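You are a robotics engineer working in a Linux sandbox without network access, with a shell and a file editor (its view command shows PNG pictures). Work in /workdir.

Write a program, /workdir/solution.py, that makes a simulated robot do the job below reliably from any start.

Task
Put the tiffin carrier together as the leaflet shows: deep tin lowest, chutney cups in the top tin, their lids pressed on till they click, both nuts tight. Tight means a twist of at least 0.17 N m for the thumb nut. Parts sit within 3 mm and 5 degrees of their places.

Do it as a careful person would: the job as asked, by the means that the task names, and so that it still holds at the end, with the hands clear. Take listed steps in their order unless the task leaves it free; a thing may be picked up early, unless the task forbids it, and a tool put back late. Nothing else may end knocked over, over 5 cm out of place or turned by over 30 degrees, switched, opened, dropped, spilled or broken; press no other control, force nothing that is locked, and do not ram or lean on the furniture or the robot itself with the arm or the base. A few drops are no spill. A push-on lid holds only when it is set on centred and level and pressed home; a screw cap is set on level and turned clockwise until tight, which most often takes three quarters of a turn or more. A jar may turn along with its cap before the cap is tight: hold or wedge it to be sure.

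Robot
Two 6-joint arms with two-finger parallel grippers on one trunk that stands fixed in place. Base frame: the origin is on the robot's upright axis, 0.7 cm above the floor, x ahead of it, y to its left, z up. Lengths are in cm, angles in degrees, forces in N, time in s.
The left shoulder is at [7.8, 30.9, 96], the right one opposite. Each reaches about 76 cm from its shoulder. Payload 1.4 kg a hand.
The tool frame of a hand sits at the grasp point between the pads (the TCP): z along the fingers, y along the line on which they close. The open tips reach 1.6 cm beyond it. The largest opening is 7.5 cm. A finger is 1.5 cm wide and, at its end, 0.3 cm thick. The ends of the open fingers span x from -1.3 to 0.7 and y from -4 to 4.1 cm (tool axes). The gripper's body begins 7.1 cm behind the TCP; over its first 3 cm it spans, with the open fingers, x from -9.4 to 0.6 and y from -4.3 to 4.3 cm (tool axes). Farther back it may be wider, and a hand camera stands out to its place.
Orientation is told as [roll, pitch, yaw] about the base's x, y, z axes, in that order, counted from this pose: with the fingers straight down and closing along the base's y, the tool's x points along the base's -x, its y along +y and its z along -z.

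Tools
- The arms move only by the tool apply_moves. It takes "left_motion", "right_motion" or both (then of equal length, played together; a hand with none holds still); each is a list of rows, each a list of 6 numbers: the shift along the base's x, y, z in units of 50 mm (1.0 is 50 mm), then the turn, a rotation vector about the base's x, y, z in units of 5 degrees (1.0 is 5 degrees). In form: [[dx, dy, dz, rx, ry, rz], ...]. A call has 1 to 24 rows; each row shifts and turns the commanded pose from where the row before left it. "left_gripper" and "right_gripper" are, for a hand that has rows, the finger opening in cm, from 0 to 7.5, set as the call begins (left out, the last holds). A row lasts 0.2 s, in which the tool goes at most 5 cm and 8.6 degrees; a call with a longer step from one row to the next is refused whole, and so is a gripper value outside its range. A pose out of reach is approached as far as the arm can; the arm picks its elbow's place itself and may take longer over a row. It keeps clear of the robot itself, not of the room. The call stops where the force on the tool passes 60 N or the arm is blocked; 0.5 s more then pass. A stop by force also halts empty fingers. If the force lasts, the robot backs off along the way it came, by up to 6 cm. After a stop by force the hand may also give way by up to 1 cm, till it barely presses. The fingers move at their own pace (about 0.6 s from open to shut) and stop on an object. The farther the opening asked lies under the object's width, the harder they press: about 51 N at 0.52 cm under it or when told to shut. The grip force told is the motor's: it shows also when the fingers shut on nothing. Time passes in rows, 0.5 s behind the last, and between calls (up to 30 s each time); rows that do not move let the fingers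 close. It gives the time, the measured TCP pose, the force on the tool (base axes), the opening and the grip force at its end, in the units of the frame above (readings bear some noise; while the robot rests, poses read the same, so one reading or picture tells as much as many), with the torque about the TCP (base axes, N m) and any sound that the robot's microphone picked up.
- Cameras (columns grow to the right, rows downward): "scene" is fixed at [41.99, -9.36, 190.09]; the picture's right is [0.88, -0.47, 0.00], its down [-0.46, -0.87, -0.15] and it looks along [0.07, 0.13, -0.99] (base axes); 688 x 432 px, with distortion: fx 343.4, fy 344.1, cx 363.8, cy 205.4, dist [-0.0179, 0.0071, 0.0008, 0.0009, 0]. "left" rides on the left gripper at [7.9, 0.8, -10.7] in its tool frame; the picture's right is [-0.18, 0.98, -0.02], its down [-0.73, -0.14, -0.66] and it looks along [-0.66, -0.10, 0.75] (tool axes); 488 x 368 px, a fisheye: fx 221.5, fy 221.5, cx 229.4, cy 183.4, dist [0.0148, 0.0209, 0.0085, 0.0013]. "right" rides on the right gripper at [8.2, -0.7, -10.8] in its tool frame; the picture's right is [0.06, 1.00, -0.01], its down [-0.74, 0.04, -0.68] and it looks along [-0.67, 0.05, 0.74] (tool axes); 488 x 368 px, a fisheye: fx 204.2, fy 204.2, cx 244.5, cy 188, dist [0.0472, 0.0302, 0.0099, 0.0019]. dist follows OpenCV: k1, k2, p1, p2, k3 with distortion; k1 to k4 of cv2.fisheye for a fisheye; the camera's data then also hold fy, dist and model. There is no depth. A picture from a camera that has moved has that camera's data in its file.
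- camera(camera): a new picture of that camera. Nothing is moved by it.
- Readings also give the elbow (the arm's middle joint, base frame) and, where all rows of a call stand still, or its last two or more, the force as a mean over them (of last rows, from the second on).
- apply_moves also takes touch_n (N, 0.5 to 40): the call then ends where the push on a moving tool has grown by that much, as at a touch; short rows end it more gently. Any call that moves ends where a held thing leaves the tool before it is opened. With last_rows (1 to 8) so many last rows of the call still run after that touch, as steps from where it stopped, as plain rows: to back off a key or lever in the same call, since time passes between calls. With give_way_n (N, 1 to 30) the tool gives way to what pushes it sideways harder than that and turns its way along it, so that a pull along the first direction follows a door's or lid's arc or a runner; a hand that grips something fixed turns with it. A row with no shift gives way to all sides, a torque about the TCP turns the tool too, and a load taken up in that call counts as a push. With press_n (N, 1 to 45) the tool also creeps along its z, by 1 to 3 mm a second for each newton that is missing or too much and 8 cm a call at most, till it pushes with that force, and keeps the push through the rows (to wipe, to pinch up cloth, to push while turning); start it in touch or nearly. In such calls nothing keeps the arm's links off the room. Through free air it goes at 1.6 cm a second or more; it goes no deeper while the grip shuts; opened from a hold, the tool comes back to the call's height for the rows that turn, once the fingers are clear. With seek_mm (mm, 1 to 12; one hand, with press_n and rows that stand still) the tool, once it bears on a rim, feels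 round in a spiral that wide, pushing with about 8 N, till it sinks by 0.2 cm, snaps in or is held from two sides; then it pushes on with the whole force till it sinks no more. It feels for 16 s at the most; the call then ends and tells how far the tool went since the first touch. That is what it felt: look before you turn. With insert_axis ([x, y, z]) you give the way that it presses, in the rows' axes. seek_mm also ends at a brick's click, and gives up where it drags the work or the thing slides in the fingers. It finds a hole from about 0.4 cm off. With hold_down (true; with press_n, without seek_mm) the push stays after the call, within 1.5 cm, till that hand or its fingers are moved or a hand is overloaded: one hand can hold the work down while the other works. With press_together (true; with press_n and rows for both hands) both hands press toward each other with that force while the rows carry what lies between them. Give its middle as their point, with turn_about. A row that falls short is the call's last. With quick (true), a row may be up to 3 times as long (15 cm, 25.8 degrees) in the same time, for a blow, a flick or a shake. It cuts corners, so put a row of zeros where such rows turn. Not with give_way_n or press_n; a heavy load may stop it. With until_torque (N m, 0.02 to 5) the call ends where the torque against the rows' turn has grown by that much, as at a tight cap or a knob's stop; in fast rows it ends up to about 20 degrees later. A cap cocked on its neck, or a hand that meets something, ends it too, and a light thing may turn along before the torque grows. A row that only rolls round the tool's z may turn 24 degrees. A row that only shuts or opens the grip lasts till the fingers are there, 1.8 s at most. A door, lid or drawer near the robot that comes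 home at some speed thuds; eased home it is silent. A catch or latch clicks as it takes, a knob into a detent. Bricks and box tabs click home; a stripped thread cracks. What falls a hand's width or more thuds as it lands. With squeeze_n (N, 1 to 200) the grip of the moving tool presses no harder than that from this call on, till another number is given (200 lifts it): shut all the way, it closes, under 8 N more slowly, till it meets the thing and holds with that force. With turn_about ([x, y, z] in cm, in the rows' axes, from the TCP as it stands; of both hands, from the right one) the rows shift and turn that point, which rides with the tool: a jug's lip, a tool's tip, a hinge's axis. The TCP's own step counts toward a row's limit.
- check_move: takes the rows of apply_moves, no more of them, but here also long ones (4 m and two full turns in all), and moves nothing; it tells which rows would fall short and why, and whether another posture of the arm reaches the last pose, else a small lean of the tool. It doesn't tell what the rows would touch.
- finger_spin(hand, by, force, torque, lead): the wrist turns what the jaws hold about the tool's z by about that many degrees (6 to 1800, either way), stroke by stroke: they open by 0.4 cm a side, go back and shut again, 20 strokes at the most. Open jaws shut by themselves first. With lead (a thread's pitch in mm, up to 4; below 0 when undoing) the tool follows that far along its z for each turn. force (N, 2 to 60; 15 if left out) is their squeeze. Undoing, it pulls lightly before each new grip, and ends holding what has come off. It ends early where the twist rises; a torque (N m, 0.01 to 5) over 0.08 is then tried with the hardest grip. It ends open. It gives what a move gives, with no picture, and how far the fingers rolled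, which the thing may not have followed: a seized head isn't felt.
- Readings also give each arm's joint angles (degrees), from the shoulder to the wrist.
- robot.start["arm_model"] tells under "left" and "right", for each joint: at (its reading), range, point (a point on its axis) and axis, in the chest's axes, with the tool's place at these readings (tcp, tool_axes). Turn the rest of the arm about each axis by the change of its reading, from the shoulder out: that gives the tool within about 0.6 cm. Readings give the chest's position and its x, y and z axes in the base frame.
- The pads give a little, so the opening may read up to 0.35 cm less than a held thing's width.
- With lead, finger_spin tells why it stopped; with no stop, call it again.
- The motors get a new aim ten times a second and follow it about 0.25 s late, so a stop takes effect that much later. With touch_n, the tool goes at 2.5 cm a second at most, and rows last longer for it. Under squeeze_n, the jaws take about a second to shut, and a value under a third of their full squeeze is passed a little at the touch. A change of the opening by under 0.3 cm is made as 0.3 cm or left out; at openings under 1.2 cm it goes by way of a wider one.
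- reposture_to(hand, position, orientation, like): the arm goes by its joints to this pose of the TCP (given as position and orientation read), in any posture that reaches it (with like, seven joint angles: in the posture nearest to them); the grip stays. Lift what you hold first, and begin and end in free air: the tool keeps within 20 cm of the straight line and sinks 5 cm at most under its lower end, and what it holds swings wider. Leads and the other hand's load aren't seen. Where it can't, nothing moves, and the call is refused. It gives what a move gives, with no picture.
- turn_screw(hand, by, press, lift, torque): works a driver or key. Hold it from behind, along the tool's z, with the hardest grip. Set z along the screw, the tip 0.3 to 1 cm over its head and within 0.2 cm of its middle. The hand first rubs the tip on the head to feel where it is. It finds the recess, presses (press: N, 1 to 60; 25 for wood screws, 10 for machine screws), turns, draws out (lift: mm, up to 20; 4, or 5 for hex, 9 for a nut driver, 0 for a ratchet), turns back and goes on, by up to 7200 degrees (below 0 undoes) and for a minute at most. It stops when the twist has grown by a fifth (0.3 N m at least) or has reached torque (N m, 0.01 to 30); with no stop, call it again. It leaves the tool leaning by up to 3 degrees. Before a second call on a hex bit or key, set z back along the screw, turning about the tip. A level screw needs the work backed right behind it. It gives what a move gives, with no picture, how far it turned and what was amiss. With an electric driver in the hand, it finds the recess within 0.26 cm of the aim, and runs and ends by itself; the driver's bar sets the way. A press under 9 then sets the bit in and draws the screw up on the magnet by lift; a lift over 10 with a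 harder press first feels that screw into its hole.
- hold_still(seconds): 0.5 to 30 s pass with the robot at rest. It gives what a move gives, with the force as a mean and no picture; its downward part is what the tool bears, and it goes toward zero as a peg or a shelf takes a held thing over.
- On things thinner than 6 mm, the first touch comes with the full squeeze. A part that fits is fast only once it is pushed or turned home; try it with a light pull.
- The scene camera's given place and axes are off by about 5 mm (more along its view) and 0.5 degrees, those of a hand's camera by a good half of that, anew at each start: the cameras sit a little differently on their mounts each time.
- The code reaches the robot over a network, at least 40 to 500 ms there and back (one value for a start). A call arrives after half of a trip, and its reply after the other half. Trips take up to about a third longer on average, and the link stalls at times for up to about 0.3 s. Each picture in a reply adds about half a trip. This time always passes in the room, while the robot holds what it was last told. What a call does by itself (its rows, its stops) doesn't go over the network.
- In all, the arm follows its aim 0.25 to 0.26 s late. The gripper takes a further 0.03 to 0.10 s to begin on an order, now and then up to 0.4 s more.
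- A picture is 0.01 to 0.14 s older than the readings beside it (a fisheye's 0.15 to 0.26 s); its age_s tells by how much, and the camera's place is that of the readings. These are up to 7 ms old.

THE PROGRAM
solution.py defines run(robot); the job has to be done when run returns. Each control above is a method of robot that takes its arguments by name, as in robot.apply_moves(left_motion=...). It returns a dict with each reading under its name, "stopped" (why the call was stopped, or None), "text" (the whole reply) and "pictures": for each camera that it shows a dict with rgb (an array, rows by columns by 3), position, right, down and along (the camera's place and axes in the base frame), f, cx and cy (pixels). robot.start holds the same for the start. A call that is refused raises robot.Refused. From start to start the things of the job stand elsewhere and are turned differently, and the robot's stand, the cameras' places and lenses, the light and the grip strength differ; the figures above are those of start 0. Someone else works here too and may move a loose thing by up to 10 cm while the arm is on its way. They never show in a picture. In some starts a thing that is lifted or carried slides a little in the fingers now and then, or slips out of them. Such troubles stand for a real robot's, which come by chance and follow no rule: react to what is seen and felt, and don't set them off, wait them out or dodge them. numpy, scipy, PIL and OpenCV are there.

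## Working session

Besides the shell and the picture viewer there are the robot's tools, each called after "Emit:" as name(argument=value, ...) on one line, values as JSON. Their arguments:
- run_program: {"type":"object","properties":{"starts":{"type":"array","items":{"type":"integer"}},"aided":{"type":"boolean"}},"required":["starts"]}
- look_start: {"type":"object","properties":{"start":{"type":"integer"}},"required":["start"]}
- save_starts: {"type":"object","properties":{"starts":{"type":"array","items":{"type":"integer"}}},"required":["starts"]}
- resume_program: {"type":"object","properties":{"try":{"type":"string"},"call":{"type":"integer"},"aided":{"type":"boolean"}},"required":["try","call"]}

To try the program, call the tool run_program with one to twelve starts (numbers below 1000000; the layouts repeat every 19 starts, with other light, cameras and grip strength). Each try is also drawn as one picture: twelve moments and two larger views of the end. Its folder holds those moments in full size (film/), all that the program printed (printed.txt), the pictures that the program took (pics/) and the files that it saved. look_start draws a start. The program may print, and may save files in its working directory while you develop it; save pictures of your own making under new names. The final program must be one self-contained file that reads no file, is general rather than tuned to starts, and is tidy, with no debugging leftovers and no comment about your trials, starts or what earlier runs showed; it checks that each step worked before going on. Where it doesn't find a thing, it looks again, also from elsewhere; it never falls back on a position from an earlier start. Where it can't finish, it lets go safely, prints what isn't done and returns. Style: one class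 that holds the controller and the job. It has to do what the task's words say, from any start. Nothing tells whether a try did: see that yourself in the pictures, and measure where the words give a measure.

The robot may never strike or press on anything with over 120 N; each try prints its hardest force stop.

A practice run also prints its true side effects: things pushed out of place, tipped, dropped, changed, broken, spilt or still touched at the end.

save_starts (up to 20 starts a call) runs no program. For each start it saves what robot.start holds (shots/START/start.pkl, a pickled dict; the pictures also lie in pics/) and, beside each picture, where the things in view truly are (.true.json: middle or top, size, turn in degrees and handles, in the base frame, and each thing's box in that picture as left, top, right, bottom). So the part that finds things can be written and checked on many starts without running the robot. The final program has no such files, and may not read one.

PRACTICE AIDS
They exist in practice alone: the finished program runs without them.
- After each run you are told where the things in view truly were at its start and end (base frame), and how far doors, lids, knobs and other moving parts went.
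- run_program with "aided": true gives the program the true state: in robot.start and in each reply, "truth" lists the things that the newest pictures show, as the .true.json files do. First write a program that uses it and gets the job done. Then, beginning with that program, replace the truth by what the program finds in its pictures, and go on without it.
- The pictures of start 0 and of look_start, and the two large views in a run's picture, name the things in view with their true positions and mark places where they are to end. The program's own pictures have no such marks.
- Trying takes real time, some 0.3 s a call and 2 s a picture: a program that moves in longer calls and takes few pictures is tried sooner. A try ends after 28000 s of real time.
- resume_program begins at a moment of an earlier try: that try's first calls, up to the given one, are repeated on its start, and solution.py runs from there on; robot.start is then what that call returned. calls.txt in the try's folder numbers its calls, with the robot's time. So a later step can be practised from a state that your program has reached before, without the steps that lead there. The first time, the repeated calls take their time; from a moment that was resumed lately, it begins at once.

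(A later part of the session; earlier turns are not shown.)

```bash
cd /workdir && cat src/a_math.py src/b_shapes.py
```

```text
"""Put a tiffin carrier together with two arms.

One Gaussian estimate holds the arms' errors, the cameras' places and the pose of every part. Each
picture improves it by fitting the parts' outlines. Grasps and paths are planned on that estimate,
and every step is checked by eye or by feel before the next one begins.
Lengths are in cm. Angles are in degrees, except in twists, which are in radians.
"""
import itertools
import math
from functools import partial
from types import SimpleNamespace as Record

import cv2
import numpy as np
from scipy.spatial.transform import Rotation

DEG = math.pi / 180
UP = np.array([0.0, 0.0, 1.0])
FINGERS_DOWN = np.diag([-1.0, 1.0, -1.0])


# ---------------------------------------------------------------- poses

def turn(vector):
    return cv2.Rodrigues(np.array(vector, float))[0]


def turn_vector(rotation):
    return Rotation.from_matrix(rotation).as_rotvec()


def pose(place=(0, 0, 0), rotation=None):
    result = np.eye(4)
    result[:3, 3] = place
    if rotation is not None:
        result[:3, :3] = rotation
    return result


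def level(place, yaw=0.0):
    return pose(place, turn(UP * yaw * DEG))


def all_round(place, step=15):
    return [level(place, yaw) for yaw in np.arange(0, 360, step)]


def nudge(twist):
    return pose(twist[:3], turn(twist[3:6]))


def inverse(frame):
    return pose(-frame[:3, 3] @ frame[:3, :3], frame[:3, :3].T)


def carry(frame, points):
    return np.asarray(points) @ frame[:3, :3].T + frame[:3, 3]


def shifted(frame, offset):
    return pose(frame[:3, 3] + offset, frame[:3, :3])


def gap(start, end):
    """The shift and the turn, both in base axes, that lead from one pose to another."""
    return np.r_[end[:3, 3] - start[:3, 3], turn_vector(end[:3, :3] @ start[:3, :3].T)]


def advanced(frame, step):
    return pose(frame[:3, 3] + step[:3], turn(step[3:]) @ frame[:3, :3])


def adjoint(frame):
    """Maps a twist in the frame's own axes to a twist about the base's origin."""
    rotation = frame[:3, :3]
    result = np.zeros((6, 6))
    result[:3, :3] = result[3:, 3:] = rotation
    result[:3, 3:] = np.cross(frame[:3, 3], rotation.T).T
    return result


def norm(vectors):
    return np.linalg.norm(vectors, axis=-1)


def unit(vectors):
    return vectors / (norm(vectors)[..., None] + 1e-12)


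def heading(azimuth):
    azimuth = np.asarray(azimuth) * DEG
    return np.stack([np.cos(azimuth), np.sin(azimuth), 0 * azimuth], -1)


def bearing(vector):
    return math.degrees(math.atan2(vector[1], vector[0]))


def wrapped(angle, period=360):
    return (angle + period / 2) % period - period / 2


def slant(frame):
    return math.degrees(math.acos(min(1.0, max(-1.0, frame[2, 2]))))


def hand_pose(place, azimuth, tilt, lean=0.0):
    """A hand that faces the azimuth, its fingers tilted forward and leaning to the left."""
    return pose(place, turn(UP * azimuth * DEG) @ turn([lean * DEG, 0, 0])
                @ turn([0, -tilt * DEG, 0]) @ FINGERS_DOWN)


def tip_pose(tip, azimuth, tilt, lean=0.0):
    """A hand with its fingertips at a point. A tilted finger reaches deepest with its near corner."""
    return hand_pose(tip, azimuth, tilt, lean) @ pose([-min(FINGER_BACK, 0.1 + tilt / 45), 0, -FINGERTIP[2]])


def way_out(tool):
    """The steepest way up along the pads' faces, as the shift for 1 cm of height."""
    way = UP - tool[2, 1] * tool[:3, 1]
    return way / way[2]


# ---------------------------------------------------------------- arm kinematics

def forward(arm, angles):
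    """The tool's pose at these joint angles, and a point and a direction of each joint's axis."""
    frame, points, axes = np.eye(4), [], []
    for point, axis, angle in zip(arm.points, arm.axes, angles - arm.at):
        point, axis = carry(frame, point), frame[:3, :3] @ axis
        rotation = turn(axis * angle * DEG)
        frame = pose(point - rotation @ point, rotation) @ frame
        points.append(point)
        axes.append(axis)
    return frame @ arm.tool_at, np.array(points), np.array(axes)


def measure_links(arm):
    """Reads the link lengths off the arm's model, in a posture that lays them all in one plane."""
    tool, points, axes = forward(arm, np.array([0.0, 0, 90, 90, 90, 0]))
    forearm = points[3] - points[2]
    arm.foot, arm.shoulder, arm.mirror = points[0], points[1], np.sign(axes[0, 2])
    arm.upper, arm.lower = norm(points[2] - points[1]), norm(forearm)
    arm.crook = math.atan2(forearm[2], forearm[0])
    arm.drop = points[3, 2] - points[4, 2]
    arm.wrist = carry(inverse(tool), [points[5, 0], points[5, 1], points[4, 2]])


def joint_angles(arm, tool):
    """The joint angles for a tool pose, and how many degrees the elbow is from stretching out."""
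    wrist = carry(tool, arm.wrist)
    swing = bearing(wrist - arm.foot)
    local = turn(UP * -swing * DEG) @ tool[:3, :3]
    pitch = math.atan2(local[0, 2], local[2, 2]) % (2 * math.pi)
    yaw = math.asin(min(1.0, max(-1.0, local[1, 2])))
    out = norm((wrist - arm.foot)[:2]) - (arm.shoulder - arm.foot)[0] - arm.drop * math.sin(pitch)
    rise = wrist[2] - arm.shoulder[2] - arm.drop * math.cos(pitch)
    cosine = (out ** 2 + rise ** 2 - arm.upper ** 2 - arm.lower ** 2) / (2 * arm.upper * arm.lower)
    bend = math.acos(min(1.0, max(-1.0, cosine)))
    lift = math.atan2(out, rise) - math.atan2(arm.lower * math.sin(bend), arm.upper + arm.lower * math.cos(bend))
    hinge = np.array([math.cos(pitch), 0, -math.sin(pitch)])
    roll = math.atan2(-hinge @ local[:, 1], hinge @ local[:, 0])
    elbow = bend + arm.crook
    angles = np.array([swing * DEG * arm.mirror, lift, elbow, pitch - lift - elbow,
                       math.pi / 2 - yaw * arm.mirror, roll * arm.mirror]) / DEG
    return angles, bend / DEG - 18 - 500 * max(0.0, cosine - 1)


def lead(arm, angles, force, point):
    """How far the command has to lead the soft arm for it to exert this force at a point."""
    tool, points, axes = forward(arm, angles)
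    torques = np.sum(np.cross(point - points, force) * axes, 1) / 100
    return gap(tool, forward(arm, angles + torques / STIFFNESS / DEG)[0])


def strain(step):
    """A lead of the command, as a share of the most that is asked of an arm."""
    return max(norm(step[:3]) / 21.5, norm(step[3:]) / DEG / 37)


def error_terms(angles, tool, points, axes):
    """What each joint's error may consist of: an offset, a wave over its turn, and sag."""
    weight = np.cross((tool[:3, 3] + points[5]) / 2 - points, -UP) / 50
    return np.hstack([np.diag(term) for term in (np.ones(6), np.sin(angles * DEG), np.cos(angles * DEG),
                                                 np.sum(weight * axes, 1))])


STIFFNESS = np.array([80, 80, 80, 10, 10, 10])  # of the joints, in N m a radian
ERROR_SPREADS = [0.1, 0.2, 0.2, 2.5, 0.8, 2.0] + 2 * [0.15, 0.2, 0.15, 0.2, 0.7, 0.2] + [0, 0.4, 0.4, 1.6, 1.0, 0]


# ---------------------------------------------------------------- shapes of the parts and of the hand

SPAN = 6.95  # from the carrier's axis to a rod
TINS = ('deep tin', 'shallow tin', 'top tin')
LUGGED = TINS + ('tiffin lid',)
KIT = ('frame', 'top tin', 'tiffin lid', 'deep tin', 'shallow tin', 'handle') + 3 * ('cup lid',) + 3 * ('cup',) + 2 * ('nut',)
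HEIGHT = {'frame': 16.0, 'deep tin': 5.6, 'shallow tin': 3.85, 'top tin': 5.0, 'tiffin lid': 2.48,
          'handle': 4.93, 'cup': 3.1, 'cup lid': 0.87, 'nut': 1.35}
# How high each part sits on the finished carrier.
STACK = {'deep tin': 0.95, 'shallow tin': 6.17, 'top tin': 9.67, 'tiffin lid': 14.1, 'handle': 14.87, 'nut': 15.2}
FRAME = Record(disc=5.8, top=1.27, rod=0.275, tab=1.14, tab_end=8.0, tab_top=0.3)
TIN = Record(rim=5.86, mouth=5.64, wall=5.76, foot=0.5, band=1.57, floor=0.7, lug_drop=0.78, lug=0.81, hole=0.37)
SEAT = Record(out=3.17, inner=2.03, outer=2.25, top=1.12)
LID = Record(rim=5.84, top=0.78, dish=4.33, dish_top=0.72, lug=0.85, lug_top=0.77, knob=0.9, plug=5.55)
HANDLE = Record(tab_top=0.32, half=1.01, hole=0.35, post=3.45, post_half=0.72, bar=0.68, bar_level=4.22)
CUP = Record(rim=1.95, mouth=1.78, wall=1.9)
CAP = Record(rim=2.13, foot=2.13, rest=2.58)
NUT = Record(head=1.2, neck=0.5, boss=0.68, hole=0.37, rest=15.7)
# The points by which a part is lined up: the holes for the rods, or else its middle.
MARKS = {kind: np.array([[SPAN, 0, z], [-SPAN, 0, z]]) for kind, z in (
    *((tin, HEIGHT[tin] - TIN.lug_drop) for tin in TINS), ('tiffin lid', LID.lug_top), ('handle', HANDLE.tab_top))}
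MARKS.update({kind: np.zeros((1, 3)) for kind in ('cup', 'cup lid', 'nut')})
# How wide a part is where it is held, and how hard it is squeezed.
GRIPS = {**dict.fromkeys(TINS, (0.27, 200)), 'frame': (0.5, 200), 'tiffin lid': (1.9, 200), 'handle': (1.5, 200),
         'cup': (3.8, 28), 'cup lid': (4.1, 14), 'nut': (2.4, 25)}
TILTS = (0, 10, 18, 25, 31, 37, 43, 49, 54)  # by which the fingers may point forward
NUT_OPENING = 3.9
PITCH = 0.1
FREE_TURNS = 4.0  # that a nut makes before it can meet the handle
STROKE_STEP = 3
# Twists as the arm feels them, in N m. They include its friction, and leave a margin over the 0.17 asked for.
SNUG, TIGHT = 0.18, 0.35
HAND_GAP = 4.0  # between the two hands
# Pairs of to-and-fro strokes that free a part which has caught: x, y and yaw in its own axes.
SHAKES = (((0, 0.3, 2.5), (0, -0.3, 2.5)), ((0.5, 0, 0), (0, 0.5, 0)), ((0.35, 0.35, 1.5), (0.35, -0.35, 1.5)))
RELEASE = 0.7  # by how much the fingers open to let go
# Cross-sections of a finger, as its z, its thickness and the x of its far edge.
FINGER = np.array([(1.55, 0.2, -0.55), (-1.4, 0.66, -2.9), (-5.13, 2.22, -5.9), (-6.4, 2.38, -7.0)])
FINGER_BACK = 0.74
FINGERTIP = np.array([0.3, 0, 1.55])


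def arc(centre, radius, step, sign=0, middle=0.0, half=180.0):
    """Points and tangents of a level arc. Sign 1 tells that its inside is brighter, -1 its outside."""
    count = max(4, round(2 * half * DEG * round(radius, 1) / step))
    out = heading(middle + half * ((2 * np.arange(count) + 1) / count - 1))
    return np.asarray(centre) + radius * out, np.cross(UP, out), sign, 1.0


def line(start, end, step):
    start, run = np.array(start, float), np.subtract(end, start)
    count = max(2, round(round(float(norm(run)), 1) / step))
    return start + np.outer((np.arange(count) + 0.5) / count, run), np.tile(unit(run), (count, 1)), 0, 1.0


def flanks(start, end, radius, eye, step):
    """The two lines that bound a cylinder, seen from the eye."""
    start, end = np.array(start, float), np.array(end, float)
    axis = unit(end - start)
    sight = eye - start - axis * ((eye - start) @ axis)
    near = min(0.9, radius / norm(sight))
    offsets = [radius * unit(near * unit(sight) + side * math.sqrt(1 - near ** 2) * np.cross(axis, unit(sight)))
               for side in (1, -1)]
    return [line(start + offset, end + offset, step) for offset in offsets]


def faint(edges, trust=0.35):
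    """Marks edges that often fail to show, as where steel mirrors what lies around it."""
    return [(*edge[:3], trust) for edge in edges]


def seat_places():
    return SEAT.out * heading([30, 150, 270])


def outline(kind, eye, step):
    """The edges that a part may show to an eye, in the part's own axes."""
    facing, top = bearing(eye), HEIGHT[kind]
    sidelong = eye[2] - top < 0.22 * norm(eye)

    def rim(radius, z, sign=0):
        return arc([0, 0, z], radius, step, sign)

    def brim(outer, inner):
        """A bright ring, which from afar or from the side shows as a single edge."""
        if step > 0.42 or sidelong:
            return [arc([0, 0, top], (3 * outer + inner) / 4, step if sidelong else step / 2)]
        return [rim(outer, top, 1), rim(inner, top, -1)]

    def foot(radius, z, half=60):
        return arc([0, 0, z], radius, step, 0, facing, half)

    def wall(radius, low, high):
        return flanks([0, 0, low], [0, 0, high], radius, eye, step)

    def lugs(z, radius, hole, half=115):
        return [edge for side in (1, -1) for edge in (
            arc([side * SPAN, 0, z], radius, 0.6 * step, 0, 90 - 90 * side, half),
            arc([side * SPAN, 0, z], hole, 0.6 * step))]

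    if kind == 'frame':
        edges = [rim(FRAME.disc, FRAME.top)] + faint([foot(FRAME.disc, 0, 50)])
        for side in (1, -1):
            x, z = side * SPAN, FRAME.tab_top
            edges += flanks([x, 0, 1.2], [x, 0, 12], FRAME.rod, eye, 1.5 * step)
            edges += flanks([x, 0, 12], [x, 0, top - 0.1], FRAME.rod, eye, 0.7 * step)
            edges += [arc([x, 0, top], 0.8 * FRAME.rod, step, 0, bearing([x, 0, 0] - eye), 40),
                      line([side * FRAME.tab_end, -0.6, z], [side * FRAME.tab_end, 0.6, z], step)]
            edges += [line([side * 6, y, z], [side * 7.5, y, z], step) for y in (FRAME.tab, -FRAME.tab)]
        return edges
    if kind in TINS:
        edges = brim(TIN.rim, TIN.mouth) + lugs(top - TIN.lug_drop, TIN.lug, TIN.hole)
        edges += faint([foot(TIN.rim, top - TIN.band), arc([0, 0, 0.85], TIN.mouth, 2 * step, 0, facing + 180, 100)])
        edges += faint([foot(TIN.wall, TIN.foot)], 0.5) + wall(TIN.wall, 0.7, top - TIN.band) + wall(TIN.rim, top - 1.4, top - 0.2)
        if kind == 'top tin':
            edges += faint([arc(seat + z * UP, radius, step, sign, bearing(eye - seat) + side, 85)
                            for seat in seat_places() for radius, z, sign, side in (
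                                (SEAT.inner, SEAT.top, 1, 0), (SEAT.outer, TIN.floor, -1, 0),
                                (SEAT.inner, TIN.floor, 1, 180), (SEAT.outer, SEAT.top, -1, 180))])
        return edges
    if kind == 'tiffin lid':
        edges = [rim(LID.knob, top)] + wall(LID.knob, 1.5, top - 0.15) + lugs(LID.lug_top, LID.lug, TIN.hole)
        if eye[2] - LID.top < 0.1 * norm(eye):
            return edges + [arc(LID.top * UP, LID.rim, 2 * step), foot(LID.plug, 0)] + wall(LID.plug, 0, 0.5)
        return edges + [rim(LID.rim, LID.top), rim(LID.dish, LID.dish_top)]
    if kind == 'handle':
        z = HANDLE.tab_top
        edges = lugs(z, HANDLE.half, HANDLE.hole, 90)
        edges += flanks([-3.2, 0, HANDLE.bar_level], [3.2, 0, HANDLE.bar_level], HANDLE.bar, eye, step)
        for side, flank in itertools.product((1, -1), repeat=2):
            x, y = side * HANDLE.post, flank * HANDLE.post_half
            edges += [line([side * 3.7, flank * HANDLE.half, z], [side * 6.3, flank * HANDLE.half, z], step),
                      line([x, y, 0.5], [x, y, top - 0.2], step), line([x, 0, top], [x, y, top], step)]
        return edges
    if kind == 'cup':
        return brim(CUP.rim, CUP.mouth) + faint([foot(CUP.wall, 0)] + wall(CUP.wall, 0.2, top - 0.3), 0.6)
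    if kind == 'cup lid':
        return [rim(CAP.rim, top), foot(CAP.foot, 0, 70)] + wall(CAP.foot, 0.1, top - 0.1)
    return ([rim(NUT.head - 0.04, top), foot(NUT.head, NUT.neck, 70), rim(NUT.hole, top), foot(NUT.boss, 0)]
            + wall(NUT.head, NUT.neck, top))


def hallmark(kind):
    """The level edges by which a part is first noticed from above: its rim, or the handle's bar."""
    edges = outline(kind, 1000 * UP, 0.1)
    return edges[4:6] if kind == 'handle' else edges[:1]


def solids(kind):
    """A part as upright tubes: x, y, inner radius, outer radius, lowest z and highest z."""
    top = HEIGHT[kind]

    def pair(x, *tube):
        return [(x, 0, *tube), (-x, 0, *tube)]

    if kind == 'frame':
        tubes = [(0, 0, 0, 5.7, 0, 1.0)] + pair(SPAN, 0, FRAME.rod, 0, top) + pair(SPAN, 0, 1.05, 0, 0.25)
    elif kind in TINS:
        tubes = [(0, 0, TIN.mouth, 5.74, TIN.foot, top - 0.03), (0, 0, 0, 5.4, 0, 0.55)]
        tubes += pair(SPAN, 0.4, 0.75, top - 1, top - 0.85)
    elif kind == 'tiffin lid':
        tubes = [(0, 0, 0, 5.7, 0, 0.65), (0, 0, 0, 0.8, 0.65, top - 0.05)] + pair(SPAN, 0.4, 0.75, 0.6, 0.72)
    elif kind == 'handle':
        tubes = [(x, 0, 0, 0.55, 3.7, 4.75) for x in np.linspace(-3, 3, 9)]
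        tubes += [(x, y, 0, 0.15, 0, 4.8) for x in (3.45, -3.45) for y in (-0.5, -0.25, 0, 0.25, 0.5)]
        tubes += pair(4.5, 0, 0.9, 0, 0.25) + pair(5.7, 0, 0.9, 0, 0.25) + pair(SPAN, 0.4, 0.9, 0, 0.25)
    elif kind == 'cup':
        tubes = [(0, 0, 1.8, 1.87, 0, top - 0.03), (0, 0, 0, 1.8, 0, 0.1)]
    elif kind == 'cup lid':
        tubes = [(0, 0, 0, 2.08, 0, top - 0.05)]
    else:
        tubes = [(0, 0, 0, 1.17, NUT.neck, top - 0.03), (0, 0, 0, NUT.boss, 0, NUT.neck)]
    return np.array(tubes, float)


def skin(x, y, _, outer, low, high):
    """Points all over the outside of a tube."""
    return np.vstack([arc([x, y, z], outer, 0.6)[0] for z in np.linspace(low, high, 1 + round(high - low))])


SOLIDS = {kind: solids(kind) for kind in HEIGHT}
SKINS = {kind: [skin(*tube) for tube in tubes] for kind, tubes in SOLIDS.items()}
RADIUS = {kind: np.max(norm(tubes[:, :2]) + tubes[:, 3]) for kind, tubes in SOLIDS.items()}


def hidden(points, eye, tubes):
    """Which points lie behind the tubes, seen from the eye."""
    sight = (eye - points)[:, None]
    start = points[:, None, :2] - tubes[:, :2]
    skip = 0.2 / norm(sight)
    inner, outer, low, high = tubes[:, 2:].T
    square, along = np.sum(sight[..., :2] ** 2, -1) + 1e-9, np.sum(start * sight[..., :2], -1)
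    root = along ** 2 - square * (np.sum(start ** 2, -1) - outer ** 2)
    result = False
    for side in (1, -1):
        reach = (side * np.sqrt(root.clip(0)) - along) / square
        z = points[:, 2:] + reach * sight[..., 2]
        result = result | (root > 0) & (reach > skip) & (reach < 1) & (z > low) & (z < high)
    reach = (high - points[:, 2:]) / (sight[..., 2] + 1e-9)
    radius = norm(start + reach[..., None] * sight[..., :2])
    return np.any(result | (reach > skip) & (reach < 1) & (radius >= inner) & (radius < outer), 1)


def distance_to(points, tubes):
    """How far each point is from the nearest tube."""
    inner, outer, low, high = tubes[:, 2:].T
    radius = np.hypot(points[:, :1] - tubes[:, 0], points[:, 1:2] - tubes[:, 1])
    sideways = np.maximum(radius - outer, inner - radius).clip(0)
    upright = np.maximum(points[:, 2:] - high, low - points[:, 2:]).clip(0)
    return np.hypot(sideways, upright).min(1)


def obstacle(frame, tubes):
    """Tubes at a pose, with a ball around them."""
    low, high = tubes[:, 4].min(), tubes[:, 5].max()
    radius = math.hypot((high - low) / 2, np.max(norm(tubes[:, :2]) + tubes[:, 3]))
    return inverse(frame), tubes, carry(frame, (low + high) / 2 * UP), radius


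def finger_outline(width, eye):
    """The fingers' edges as their own camera sees them, in the tool's axes."""
    edges = []
    for side in (1, -1):
        back = [[FINGER_BACK, side * (width / 2 + y), z] for y, z in ((0.22, 1.05), (0.66, -1.4), (2.22, -5.13))]
        edges += [line(start, end, 0.25) for start, end in zip(back, back[1:])]
        edges.append(line([FINGER_BACK, side * width / 2, 1.3], [FINGER_BACK, side * (width / 2 + 0.15), 1.3], 1))
        if width > 3.5 and width / 2 - side * eye[1] > 1:
            edges.append(line([-1.2, side * (width / 2 - 0.05), 0.43], [-4.9, side * (width / 2 + 0.17), -3.63], 0.3))
    return edges


def hand_blocks(width, mount):
    """The hand as blocks in the tool's axes, each given by its corners, indexed along its three sides."""
    def box(xs, ys, zs):
        return np.array(list(itertools.product(xs, ys, zs)), float).reshape(2, 2, 2, 3)

    blocks = [np.array([[[[x, side * (width / 2 + y), z] for y in (0, thick)] for x in (FINGER_BACK, far)]
                        for z, thick, far in sections])
              for side in (1, -1) for sections in zip(FINGER, FINGER[1:])]
    blocks += [box((-9.4, 0.7), (-4.4, 4.4), (-6.6, -10)), box((-7.6, -1.2), (-3.2, 3.2), (-10, -20)),
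               box((-9.5, 0.7), (-5.2, 5.2), (-18, -30))]
    camera = carry(mount, box((-1.3, 1.3), (-1.3, 1.3), (-2.4, 0.2)))
    stalk = box((0, 1), (-0.5, 0.5), (-0.5, 0.5))
    stalk[0] += [-1.5, 0, -12.2]
    stalk[1] += camera.mean((0, 1, 2)) - [1, 0, 0]
    return blocks + [camera, stalk]


def hand_tubes(width, mount):
    """The hand and its wrist, more roughly, as tubes along the tool's z."""
    tubes = [(x, side * (width / 2 + y), 0, radius, low, high) for side in (1, -1) for x, y, radius, low, high in (
        (-0.3, 0.1, 0.9, -1, 1.6), (-1.2, 0.3, 1.7, -3.5, -1), (-2.5, 0.6, 3.0, -6.6, -3.5))]
    x, y, z = mount[:3, 3]
    return np.array(tubes + [(-4.4, 0, 0, 6.0, -10, -6.6), (-4.4, 0, 0, 4.0, -14, -10), (-4.4, 0, 0, 6.5, -28, -14),
                             (x + 0.7, y, 0, 1.8, z - 2.5, z + 1), (x / 2, y, 0, x / 2, z - 2, z - 0.5)])


def block_surface(corners, spacing):
    """Points on the faces of a block."""
    counts = [2 + int(norm(np.diff(corners, axis=axis)).max() / spacing) for axis in range(3)]
    weights = [np.linspace([1, 0], [0, 1], count) for count in counts]
    outside = np.ones(counts, bool)
    outside[1:-1, 1:-1, 1:-1] = False
    return np.einsum('ai,bj,ck,ijkd->abcd', *weights, corners)[outside]
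```

```bash
cd /workdir && cat src/c_vision.py src/d_estimate.py
```

```text
# ---------------------------------------------------------------- pictures

def open_view(picture):
    """A picture with its lens, and the maps that the outline fits work on."""
    rgb = np.asarray(picture['rgb'])
    view = Record(rgb=rgb, fisheye=picture.get('model') == 'fisheye', dist=picture['dist'],
                  focal=np.array([picture['f'], picture['fy']]), centre=np.array([picture['cx'], picture['cy']]),
                  smooth=cv2.GaussianBlur(rgb.astype(np.float32), (0, 0), 0.7))
    axes = np.array([picture['right'], picture['down'], picture['along']]).T
    view.given = pose(picture['position'], Rotation.from_matrix(axes).as_matrix())
    unlit = cv2.morphologyEx((rgb.max(2) < 6).astype(np.uint8), cv2.MORPH_OPEN, np.ones((5, 5)))
    glare = cv2.erode((rgb.min(2) > 240).astype(np.uint8), np.ones((7, 7)))
    view.lit = cv2.dilate(unlit, np.ones((7, 7))) + glare == 0
    view.lit[:3] = view.lit[-3:] = view.lit[:, :3] = view.lit[:, -3:] = False
    across, down = (cv2.Sobel(view.smooth, cv2.CV_32F, *order) / 8 for order in ((1, 0), (0, 1)))
    slopes = np.stack([norm(across * math.cos(a) + down * math.sin(a)) for a in np.arange(8) * math.pi / 8])
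    slopes = slopes / (slopes.max(0) + 6)
    view.slopes = np.stack([cv2.GaussianBlur(layer, (0, 0), 1.0) for layer in slopes ** 3 - np.mean(slopes ** 3, 0)])
    return view


def project(view, points):
    """Pixels of points given in the camera's axes."""
    k = view.dist
    if view.fisheye:
        radius = np.hypot(points[..., 0], points[..., 1]) + 1e-9
        angle = np.arctan2(radius, points[..., 2]).clip(0, 1.6)
        square = angle ** 2
        scale = angle * (1 + square * (k[0] + square * (k[1] + square * (k[2] + square * k[3])))) / radius
        return points[..., :2] * scale[..., None] * view.focal + view.centre
    x, y = (np.clip(points[..., axis] / np.maximum(points[..., 2], 1e-3), -3, 3) for axis in (0, 1))
    square = x * x + y * y
    scale = 1 + square * (k[0] + square * (k[1] + square * k[4]))
    return np.stack([x * scale + 2 * k[2] * x * y + k[3] * (square + 2 * x * x),
                     y * scale + 2 * k[3] * x * y + k[2] * (square + 2 * y * y)], -1) * view.focal + view.centre


def lookup(layer, pixels):
    index = np.rint(pixels).astype(int)
    return layer[index[..., 1].clip(0, layer.shape[0] - 1), index[..., 0].clip(0, layer.shape[1] - 1)]


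def sample(image, pixels):
    pixels = pixels.astype(np.float32)
    return cv2.remap(image, pixels[..., 0], pixels[..., 1], cv2.INTER_LINEAR, borderMode=cv2.BORDER_REPLICATE)


def cover(view, mask, points):
    """Marks the hull of these points, given in the camera's axes."""
    points = points[points[:, 2] > -0.1 * norm(points)]
    if len(points) > 2:
        cv2.fillConvexPoly(mask, cv2.convexHull(np.rint(project(view, points)).astype(np.int32)), 1)


def bundle(edges):
    """Edges as arrays over all their points. The ends are the points out at the rods, which tell a part's yaw."""
    points, tangents, signs, trust = zip(*edges)
    curves = np.repeat(np.arange(len(edges)), [len(curve) for curve in points])
    points = np.vstack(points)
    return Record(points=points, tangents=np.vstack(tangents), curves=curves, signs=np.array(signs)[curves],
                  trust=np.array(trust)[curves], ends=norm(points[:, :2]) > 6.05)


def subset(edges, keep):
    return Record(**{name: values[keep] for name, values in vars(edges).items()})


def trace(view, frame, scale, edges):
    """Pixels and normals of an outline, and how the pixels move with the part's twist and size."""
    points = carry(frame, scale * edges.points)
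    pixels = project(view, points)
    by_shift = np.stack([project(view, points + 0.01 * axis) - pixels for axis in frame[:3, :3].T], -1) / 0.01
    lever = edges.points[:, None]
    motion = np.concatenate([by_shift, np.cross(scale * lever, by_shift), np.sum(by_shift * lever, -1)[..., None]], -1)
    return pixels, unit(np.einsum('nij,nj->ni', by_shift, edges.tangents))[:, ::-1] * [1, -1], motion


def nearest_edges(view, pixels, normals, signs, reach):
    """For each outline point, how far along its normal the picture has an edge, and how clear that is."""
    steps = np.arange(-reach - 1, reach + 1.01, 0.5)
    across = pixels[:, None] + steps[:, None] * normals[:, None]
    along = normals[:, None, ::-1] * [1, -1]
    before, middle, after = (sample(view.smooth, across + side * along) for side in (-1, 0, 1))
    profile = (before + middle + after) / 3
    rise = (profile[:, 3:-1] - profile[:, 1:-3]) / 1.7
    slope = norm(rise) * np.where(rise.sum(-1) * signs[:, None] >= 0, 1, 0.35)
    peaks = np.zeros_like(slope)
    peaks[:, 1:-1] = slope[:, 1:-1] * (slope[:, 1:-1] >= slope[:, :-2]) * (slope[:, 1:-1] > slope[:, 2:])
    peaks *= peaks > 0.55 * norm(after - before)[:, 2:-2]
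    steps = steps[2:-2]
    best = np.argmax(np.sqrt(peaks) * np.exp(-(steps / reach) ** 2), 1).clip(1, len(steps) - 2)
    rows = np.arange(len(best))
    left, top, right = (slope[rows, best + side] for side in (-1, 0, 1))
    offset = steps[best] + 0.5 * np.clip(0.5 * (left - right) / np.minimum(left - 2 * top + right, -1e-6), -1, 1)
    return offset, np.clip((peaks[rows, best] - 3) / 9, 0, 1) * lookup(view.clear, pixels)


def probes(view, pixels, normals, motion, edges, count):
    """Some points of a traced outline, chosen by how far its edges are trusted, with the map to look them up in."""
    weights = np.cumsum(edges.trust * (1 + 2 * edges.ends))
    some = np.searchsorted(weights, np.linspace(0.004, 0.996, min(len(pixels), count)) * weights[-1])
    layers = np.rint(np.arctan2(normals[some, 1], normals[some, 0]) / (math.pi / 8)).astype(int) % 8
    return Record(slopes=view.slopes, clear=view.clear, pixels=pixels[some], motion=motion[some], layers=layers)


def edge_hits(probed, changes):
    """For each change of pose and size, how well an outline's probes lie on edges."""
    moved = probed.pixels + (changes @ probed.motion.reshape(-1, 7).T[:changes.shape[1]]).reshape(len(changes), -1, 2)
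    x, y = (np.rint(moved[..., axis]).astype(int).clip(0, probed.clear.shape[1 - axis] - 1) for axis in (0, 1))
    return np.sum(probed.slopes[probed.layers, y, x] * probed.clear[y, x], 1)


def search(outlines, prior):
    """The change of pose and size, among those the prior allows, that puts the outlines' probes on the most edges."""
    def score(changes):
        return sum(edge_hits(each, changes) for each in outlines) / len(motion)

    values, vectors = np.linalg.eigh(prior)
    root = vectors * np.sqrt(values.clip(0))
    motion = np.vstack([each.motion for each in outlines]) @ root
    sizes, axes = np.linalg.eigh(np.einsum('nij,nik->jk', motion, motion) / len(motion))
    sizes = np.sqrt(sizes.clip(1e-9))
    if sizes.max() < 1.2:
        return np.zeros(len(prior))
    random, guesses = np.random.default_rng(0), np.zeros((1, len(prior)))
    spread = 1.3 * (sizes > 0.5)
    for count, width in ((int(np.clip(40 * sizes[-1] * sizes[-2], 1000, 8000)), 2.0), (2000, 1.0), (1000, 0.5), (500, 0)):
        guesses = np.resize(guesses, (count, len(prior))) + spread * random.normal(size=(count, len(prior))) @ axes.T
        guesses = guesses[np.argsort(0.002 * np.sum(guesses ** 2, 1) - score(guesses @ root.T))[:count // 100]]
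        spread = np.minimum(0.5, width / sizes) * (sizes > 0.5)
    return root @ guesses[0]


def fit(view, frame, scale, visible, prior):
    """Fits an outline to the picture. `visible` gives the edges to be seen after a change; `prior` is the
    covariance of the part's twist against the camera and of its size. Returns the change found, the
    picture's information on it, and the share of the outline that the picture bears out."""
    change, moved = np.zeros(7), math.inf
    for searches in range(3):
        edges = visible(change)
        if len(edges.points) < 12:
            return None
        if moved > 6 and searches < 2:
            pixels, normals, motion = trace(view, frame @ nudge(change), scale + change[6], edges)
            better = search([probes(view, pixels - motion @ change, normals, motion, edges, 120)], prior)
            change, moved = better, norm(motion @ (better - change)).mean()
        else:
            break
    member = np.eye(edges.curves.max() + 1)[edges.curves]
    # A whole edge may seem displaced by glare or by an error of the model.
    slack = 0.3 ** 2 + (0.025 * view.focal[0] / norm(frame[:3, 3])) ** 2
    used = np.ones(len(member))
    for reach in (3.5, 2.5, 2.0, 2.0):
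        pixels, normals, motion = trace(view, frame @ nudge(change), scale + change[6], edges)
        offset, clarity = nearest_edges(view, pixels, normals, edges.signs, reach)
        slope = np.einsum('ni,nij->nj', normals, motion)
        target, miss = offset + slope @ change, offset
        for width in np.linspace(reach, reach / 3, 4):
            weight = used * clarity / (1 + (miss / width) ** 2) ** 2 / 0.6 ** 2
            weighted = slope.T * weight
            shared, total = weighted @ member, weight @ member + 1 / slack
            information = weighted @ slope - shared / total @ shared.T
            evidence = weighted @ target - shared / total @ (weight * target @ member)
            change = prior @ np.linalg.solve(np.eye(7) + information @ prior, evidence)
            miss = target - slope @ change
            miss -= 0.5 * member @ (weight * miss @ member / total)
        agreement = clarity * np.exp(-0.5 * (miss / 0.8) ** 2)
        if reach == 2.0:
            used = (agreement @ member / (member.sum(0) + 1) > 0.22)[edges.curves]
            used &= ~edges.ends | (agreement @ edges.ends > 0.35 * edges.ends.sum())
    weights = edges.trust * (1 + edges.ends)
    return Record(change=change, information=information, evidence=evidence, weight=weights.sum(),
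                  share=agreement @ weights / weights.sum(), pixels=pixels, agreement=agreement, edges=edges,
                  surprise=change @ np.linalg.solve(np.eye(7) + information @ prior, evidence))


def spreads(across, up, lean, yaw):
    """Standard deviations of a twist, from cm and degrees."""
    return np.array([across, across, up, lean * DEG, lean * DEG, yaw * DEG])


DRIFT = spreads(0.05, 0.05, 0.12, 0.1)
# How far a part may have moved since it was last seen, from little to much.
SLID = [spreads(0.03, 0, 0, 0.2), spreads(0.3, 0, 0, 2.5), spreads(1.2, 0, 0, 8)]
PLAY = spreads(0.06, 0.04, 0.2, 0.4)  # of the parts on the carrier
STIRRED = [spreads(0.03, 0.03, 0.3, 0.2), spreads(0.2, 0.2, 2, 2), spreads(0.6, 0.6, 7, 6)]
TUMBLED = STIRRED + [spreads(0.6, 0.6, 16, 10)]
# Until it is known what a picture shows, no single fit is trusted more than this.
ROUGH = np.diag(np.r_[spreads(0.2, 0.3, 2.5, 2), 0.02] ** 2)

WORK_LEVEL = 74.0  # where the search for the table top begins
BOARD = 0.8  # thickness of the boards on the table
REACH = 76.0
HANDY = np.array([43.0, -5.0, 0.0])  # where the carrier is best worked on
# Where the left hand looks at the table from: x, y, azimuth and tilt. The right hand mirrors it.
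OUTLOOKS = ((35, 42, 20, 5), (50, 44, 15, 20), (56, 26, -5, 20), (49, 6, -25, 15), (38, 12, -15, 5))
CELL = 0.25
GRID = np.stack(np.meshgrid(np.arange(18, 86, CELL), np.arange(-68, 72, CELL), 0, indexing='ij'), -1)[:, :, 0]


def on_grid(layer, points):
    return lookup(layer, ((points - GRID[0, 0]) / CELL)[..., 1::-1])


def likeness(flat, edges, yaws):
    """For each cell of a picture laid flat, how well level edges fit around it, at the best of the yaws."""
    along_y, along_x = (cv2.Sobel(flat, cv2.CV_32F, *order) / 8 for order in ((1, 0), (0, 1)))
    field = np.sum((along_x + 1j * along_y) ** 2, -1) / (np.sum(along_x ** 2 + along_y ** 2, -1) + 80)
    half, scores = int(norm(edges.points[:, :2]).max() / CELL) + 3, []
    for yaw in yaws:
        rotation, kernel = turn(UP * yaw * DEG), np.zeros((2 * half + 1, 2 * half + 1), np.complex64)
        cells = np.rint(edges.points @ rotation.T / CELL).astype(int) + half
        np.add.at(kernel, (cells[:, 0], cells[:, 1]), -(edges.tangents @ rotation.T @ [1, 1j, 0]) ** 2 / len(cells))
        scores.append(sum(cv2.filter2D(part(field).astype(np.float32), -1, part(kernel)) for part in (np.real, np.imag)))
    return np.max(scores, 0)


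class Trouble(Exception):
    """A step went wrong."""


class TiffinAssembler:
    """The robot's controller, its knowledge of the table, and the job."""

    def __init__(self, robot):
        self.robot = robot
        self.mean, self.covariance = np.zeros(0), np.zeros((0, 0))
        self.size = self.unknowns([0.03])
        self.scene_error = self.unknowns(spreads(0.5, 0.8, 0.5, 0.5))
        self.left, self.right = self.arms = [self.make_arm(name, robot.start) for name in ('left', 'right')]
        self.kit = [Record(key=key, kind=kind, parent=None, local=np.eye(4), ids=self.unknowns(np.zeros(6)),
                           seat=None, askew=False, fast=False, turned=0.0) for key, kind in enumerate(KIT)]
        self.parts = []  # those of the kit whose place is known
        self.frame = self.kit[0]
        self.rested = True
        self.clicks = 0
        self.table = WORK_LEVEL
        self.wood = np.zeros(GRID.shape[:2])  # 1 on a board, -1 on the bare table
        self.inland = np.full(GRID.shape[:2], 9.0)  # how far each cell is from the table's edge

    def make_arm(self, name, start):
        model, chest = start['arm_model'][name], np.array(start['chest position'])
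        turning = [0, 1, 3, 4, 5, 6]
        arm = Record(name=name, kind='arm', turning=turning, load=None, opening=start[name + '_width'],
                     at=np.array(model['at'])[turning], limits=np.array(model['range'])[turning],
                     points=np.array(model['point'])[turning] + chest, axes=unit(np.array(model['axis'])[turning]),
                     tool_at=pose(model['tcp'] + chest, Rotation.from_matrix(np.transpose(model['tool_axes'])).as_matrix()),
                     joint_error=self.unknowns(ERROR_SPREADS), foot_error=self.unknowns(spreads(0.9, 0.4, 0.5, 0.5)),
                     tool_error=self.unknowns(spreads(0.1, 0.1, 0.25, 0.25)), drift=self.unknowns(DRIFT),
                     mount_error=self.unknowns(spreads(0.2, 0.25, 0.3, 0.3)))
        measure_links(arm)
        arm.angles = arm.at
        self.read_arm(arm, start)
        arm.aim, arm.astray, arm.way_back = arm.reading, False, None
        arm.mount = inverse(arm.reading) @ open_view(start['pictures'][name]).given
        arm.surfaces = {}
        return arm

    def other(self, arm):
        return self.right if arm is self.left else self.left

    # ------------------------------------------------------------ the estimate

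    def unknowns(self, deviations):
        known = len(self.mean)
        ids = known + np.arange(len(deviations))
        self.mean = np.pad(self.mean, (0, len(ids)))
        self.covariance = np.pad(self.covariance, (0, len(ids)))
        self.covariance[ids, ids] = np.square(deviations)
        return ids

    @property
    def scale(self):
        return 1 + self.mean[self.size[0]]

    def true_tool(self, arm, angles, reading):
        """Where the tool truly is at these readings, and how its twist depends on the unknowns."""
        nominal, points, axes = forward(arm, angles)
        terms = error_terms(angles, nominal, points, axes)
        bent = forward(arm, angles + terms @ self.mean[arm.joint_error])[0]
        foot = pose(arm.shoulder)
        tool = (foot @ nudge(self.mean[arm.foot_error]) @ inverse(foot) @ bent @ inverse(nominal) @ reading
                @ nudge(self.mean[arm.tool_error] + self.mean[arm.drift]))
        slope = np.zeros((6, len(self.mean)))
        slope[:, arm.joint_error] = np.vstack([np.cross(points, axes).T, axes.T]) @ terms * DEG
        slope[:, arm.foot_error] = adjoint(foot)
        slope[:, arm.tool_error] = slope[:, arm.drift] = adjoint(tool)
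        return tool, slope

    def locate(self, thing):
        """The pose of an arm's tool or of a part, and how its twist depends on the unknowns."""
        if thing is None:
            return np.eye(4), np.zeros((6, len(self.mean)))
        if thing.kind == 'arm':
            return self.true_tool(thing, thing.angles, thing.reading)
        frame, slope = self.locate(thing.parent)
        frame = frame @ thing.local
        slope[:, thing.ids] = adjoint(frame)
        return frame, slope

    def where(self, thing):
        if thing is None or thing.kind == 'arm':
            return self.locate(thing)[0]
        return self.where(thing.parent) @ thing.local

    def locate_camera(self, view):
        if view.arm is None:
            frame, slope, ids = view.given, np.zeros((6, len(self.mean))), self.scene_error
        else:
            frame, slope = self.true_tool(view.arm, view.angles, view.reading)
            frame, ids = frame @ view.arm.mount, view.arm.mount_error
        frame = frame @ nudge(self.mean[ids])
        slope[:, ids] = adjoint(frame)
        return frame, slope

    def doubt(self, part, against=None):
        """The covariance of a part's twist, in its own axes, against another thing."""
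        frame, slope = self.locate(part)
        slope = adjoint(inverse(frame)) @ (slope - self.locate(against)[1])
        return slope @ self.covariance @ slope.T

    def family(self, part):
        """A part and all that rides on it."""
        return [each for each in self.kit if each is part or each.parent is part]

    def forget(self, part):
        self.parts = [each for each in self.parts if each not in self.family(part)]
        self.attach(part, None)

    def put(self, part, parent, local, deviations):
        """Forgets what was known of a part's pose and starts from this one."""
        part.parent, part.local = parent, local
        self.covariance[part.ids] = 0
        self.covariance[:, part.ids] = 0
        self.loosen(part, deviations)

    def loosen(self, part, deviations, pivot=np.eye(4)):
        """Allows for a part having moved, by a twist about a pivot that is given in its own axes."""
        ways = adjoint(pivot) * deviations
        self.covariance[np.ix_(part.ids, part.ids)] += ways @ ways.T

    def attach(self, part, parent):
        """From now on the part rides with this parent."""
        (frame, slope), (holder, holder_slope) = self.locate(part), self.locate(parent)
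        change = np.eye(len(self.mean))
        change[part.ids] = adjoint(inverse(frame)) @ (slope - holder_slope)
        self.covariance = change @ self.covariance @ change.T
        part.parent, part.local = parent, inverse(holder) @ frame

    def snapshot(self):
        return self.mean.copy(), self.covariance.copy(), [part.local for part in self.kit]

    def restore(self, snapshot):
        self.mean, self.covariance = snapshot[0].copy(), snapshot[1].copy()
        for part, local in zip(self.kit, snapshot[2]):
            part.local = local

    def absorb(self, slope, noise, information, evidence):
        """Takes in evidence on the quantities slope @ unknowns + noise."""
        link = self.covariance @ slope.T
        gain = link @ np.linalg.inv(np.eye(len(slope)) + information @ (slope @ link + noise))
        self.mean = self.mean + gain @ evidence
        covariance = self.covariance - gain @ information @ link.T
        self.covariance = (covariance + covariance.T) / 2
        for part in self.parts:
            part.local = part.local @ nudge(self.mean[part.ids])
            self.mean[part.ids] = 0

    def assume(self, part, against, wanted, deviations):
        """Takes in that a part has this pose against another thing, within the deviations."""
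        (frame, slope), (holder, holder_slope) = self.locate(part), self.locate(against)
        off = inverse(frame) @ holder @ wanted
        information = np.diag(1 / np.square(deviations))
        self.absorb(adjoint(inverse(frame)) @ (slope - holder_slope), 0, information,
                    information @ np.r_[off[:3, 3], turn_vector(off[:3, :3])])

    # ------------------------------------------------------------ looking

    def take_picture(self, arm=None):
        """A picture from an arm's camera or from the scene camera, with the robot's own depth in it."""
        if not self.rested:
            self.send(self.left, [], rest=1)
        name = arm.name if arm else 'scene'
        view = open_view(self.robot.camera(camera=name)['pictures'][name])
        view.arm = arm
        if arm:
            arm.reading = view.given @ inverse(arm.mount)
            view.angles, view.reading = arm.angles, arm.reading
        self.mask_robot(view)
        return view

    def mask_robot(self, view):
        to_camera = inverse(self.locate_camera(view)[0])
        view.depth = np.full(view.lit.shape, np.inf)
        for arm in self.arms:
            blocks = [carry(self.where(arm), block_surface(block, 2.0)) for block in hand_blocks(arm.width, arm.mount)]
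            if arm is view.arm:
                blocks = blocks[:-2]
            else:
                joints = forward(arm, arm.angles)[1]
                corners = 4.2 * np.array(list(itertools.product((1, -1), repeat=3)))
                blocks += [np.vstack([joints[a] + corners, joints[b] + corners]) for a, b in ((1, 2), (2, 3), (3, 4))]
            for block in blocks:
                points, mask = carry(to_camera, block), np.zeros(view.lit.shape, np.uint8)
                cover(view, mask, points)
                mask = cv2.dilate(mask, np.ones((5, 5))) > 0
                view.depth[mask] = np.minimum(view.depth[mask], norm(points).min())

    def fit_fingers(self, view):
        """Finds how the camera sits on the hand."""
        (tool, slope), (camera, camera_slope) = self.locate(view.arm), self.locate_camera(view)
        frame = inverse(camera) @ tool
        slope = np.vstack([adjoint(inverse(tool)) @ (slope - camera_slope), np.zeros(len(self.mean))])
        edges = bundle(finger_outline(view.arm.width, inverse(frame)[:3, 3]))
        noise = np.diag(np.r_[spreads(0.04, 0.04, 0.1, 0.1), 0] ** 2)
        view.clear = view.lit
        found = fit(view, frame, 1.0, lambda _: edges, slope @ self.covariance @ slope.T + noise)
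        if found.share > 0.45:
            self.absorb(slope, noise, found.information, found.evidence)

    def visible_edges(self, view, part, change=np.zeros(6)):
        """The edges of a part that nothing hides in a picture, after a change of its pose."""
        camera, place = self.locate_camera(view)[0], self.where(part) @ nudge(change)
        frame = inverse(camera) @ place
        eye = inverse(frame)[:3, 3] / self.scale
        view.clear = view.lit & (view.depth > norm(frame[:3, 3]) + 2)
        edges = bundle(outline(part.kind, eye, np.clip(3 * norm(eye) / view.focal[0], 0.15, 0.6)))
        edges = subset(edges, lookup(view.clear, project(view, carry(frame, self.scale * edges.points))))
        points, keep = carry(place, self.scale * edges.points), True
        for other in self.parts:
            to_other = inverse(self.where(other))
            eye = carry(to_other, camera[:3, 3])
            if norm(eye) < norm(frame[:3, 3]) + 20:
                keep &= ~hidden(carry(to_other, points) / self.scale, eye / self.scale, SOLIDS[other.kind])
        return subset(edges, keep)

    def match(self, view, part):
        """Fits a part's outline in a picture, without changing the estimate."""
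        (frame, slope), (camera, camera_slope) = self.locate(part), self.locate_camera(view)
        slope = np.vstack([adjoint(inverse(frame)) @ (slope - camera_slope), np.eye(len(self.mean))[self.size]])
        frame = inverse(camera) @ frame
        distance, yaw = norm(frame[:3, 3]), 0.05
        if part.kind in LUGGED:  # from low down, a lug tells its place poorly
            yaw = 0.25 * distance / max(1.5, inverse(frame)[2, 3] - MARKS[part.kind][0, 2])
        noise = np.diag(np.r_[spreads(0.001 * distance, 0.001 * distance, 0.1, yaw), 0.003] ** 2)
        found = fit(view, frame, self.scale, partial(self.visible_edges, view, part), slope @ self.covariance @ slope.T + noise)
        if found:
            found.slope, found.noise = slope, noise
        return found

    def seek(self, part, views, slack):
        """Moves a part, within the slack, to where its outline meets the most edges in all the pictures at once."""
        ways = np.diag(slack)
        if part.parent in self.arms:  # it mostly slides along the pads, or swings about the line between them
            ways = np.hstack([adjoint(inverse(part.local) @ pose(UP)) * slack * [1, 0.2, 1, 0.2, 1, 0.3], ways[:, 5:] / 2])
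        for share in (1.0, 0.1):
            outlines = []
            for view in views:
                edges, frame = self.visible_edges(view, part), inverse(self.locate_camera(view)[0]) @ self.where(part)
                if len(edges.points) > 12:
                    outlines.append(probes(view, *trace(view, frame, self.scale, edges), edges, 80))
            if outlines:
                part.local = part.local @ nudge(search(outlines, np.pad(share * ways @ ways.T, (0, 1))))

    def find_lugs(self, part, views):
        """Turns a round part about its axis if its lugs show much better elsewhere."""
        yaws = np.arange(-95, 85).reshape(-1, 10)
        hits, counts = np.zeros(yaws.shape), np.full(yaws.shape, 30)
        for view, row in itertools.product(views, range(len(yaws))):
            changes = np.outer(yaws[row], spreads(0, 0, 0, 1))
            edges = self.visible_edges(view, part, changes[5])
            edges = subset(edges, edges.ends)
            if len(edges.points) > 5:
                frame = inverse(self.locate_camera(view)[0]) @ self.where(part) @ nudge(changes[5])
                hits[row] += edge_hits(probes(view, *trace(view, frame, self.scale, edges), edges, 200), changes - changes[5])
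                counts[row] += len(edges.points)
        scores = hits / counts
        if scores.max() > max(0.03, scores[abs(yaws) < 3].max()) + 0.06:
            part.local = part.local @ level([0, 0, 0], yaws.flat[scores.argmax()])
            self.loosen(part, spreads(0.05, 0.05, 0.3, 2))
            self.study(views, [part])

    def study(self, views, parts, distrust=0):
        """Improves the estimate by the parts' outlines. Tells what share of them the pictures bore out,
        and how much of them there was to be seen."""
        borne, weight = 0.0, 10.0
        for view in views:
            eye = self.locate_camera(view)[0][:3, 3]
            for part in sorted(parts, key=lambda part: norm(self.where(part)[:3, 3] - eye) / RADIUS[part.kind]):
                found = self.match(view, part)
                if found:
                    if found.weight > 15 and found.share > 0.32 and found.surprise < 30:
                        self.absorb(found.slope, found.noise + distrust, found.information, found.evidence)
                    borne += found.weight * found.share / (1 + (found.surprise / 35) ** 2)
                    weight += found.weight
        return borne / weight, weight - 10

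    def follow(self, part, views, slacks):
        """Finds a part that may have moved, with all that rides on it. The least of the slacks that explains
        the pictures counts. Returns whether it was found, or None if it is out of sight."""
        before = best = self.snapshot()
        best_share, best_rank = 0.0, None
        for rank, slack in enumerate(slacks):
            self.restore(before)
            if rank > 1:
                self.seek(part, views, slack)
            self.loosen(part, slacks[min(rank, 1)])
            share, weight = self.study(views, self.family(part))
            if weight < 20 and rank == 0:
                return None
            if share > max(0.26, 1.03 * best_share + 5 / (weight + 1)):
                best, best_share, best_rank = self.snapshot(), share, rank
            if best_share > (0.64 if rank else 0.72) or rank == 1 and best_rank == 0 and best_share > 0.5:
                break
        self.restore(best)
        if best_share and part.kind in LUGGED:
            self.find_lugs(part, views)
        return best_share > 0

    def look(self, arms, but=None):
        """Pictures from the arms' cameras, tied in by the parts that lie on the table."""
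        views = [self.take_picture(arm) for arm in arms]
        self.study(views, [part for part in self.parts if part.parent is None and part not in (self.frame, but)])
        return views
```

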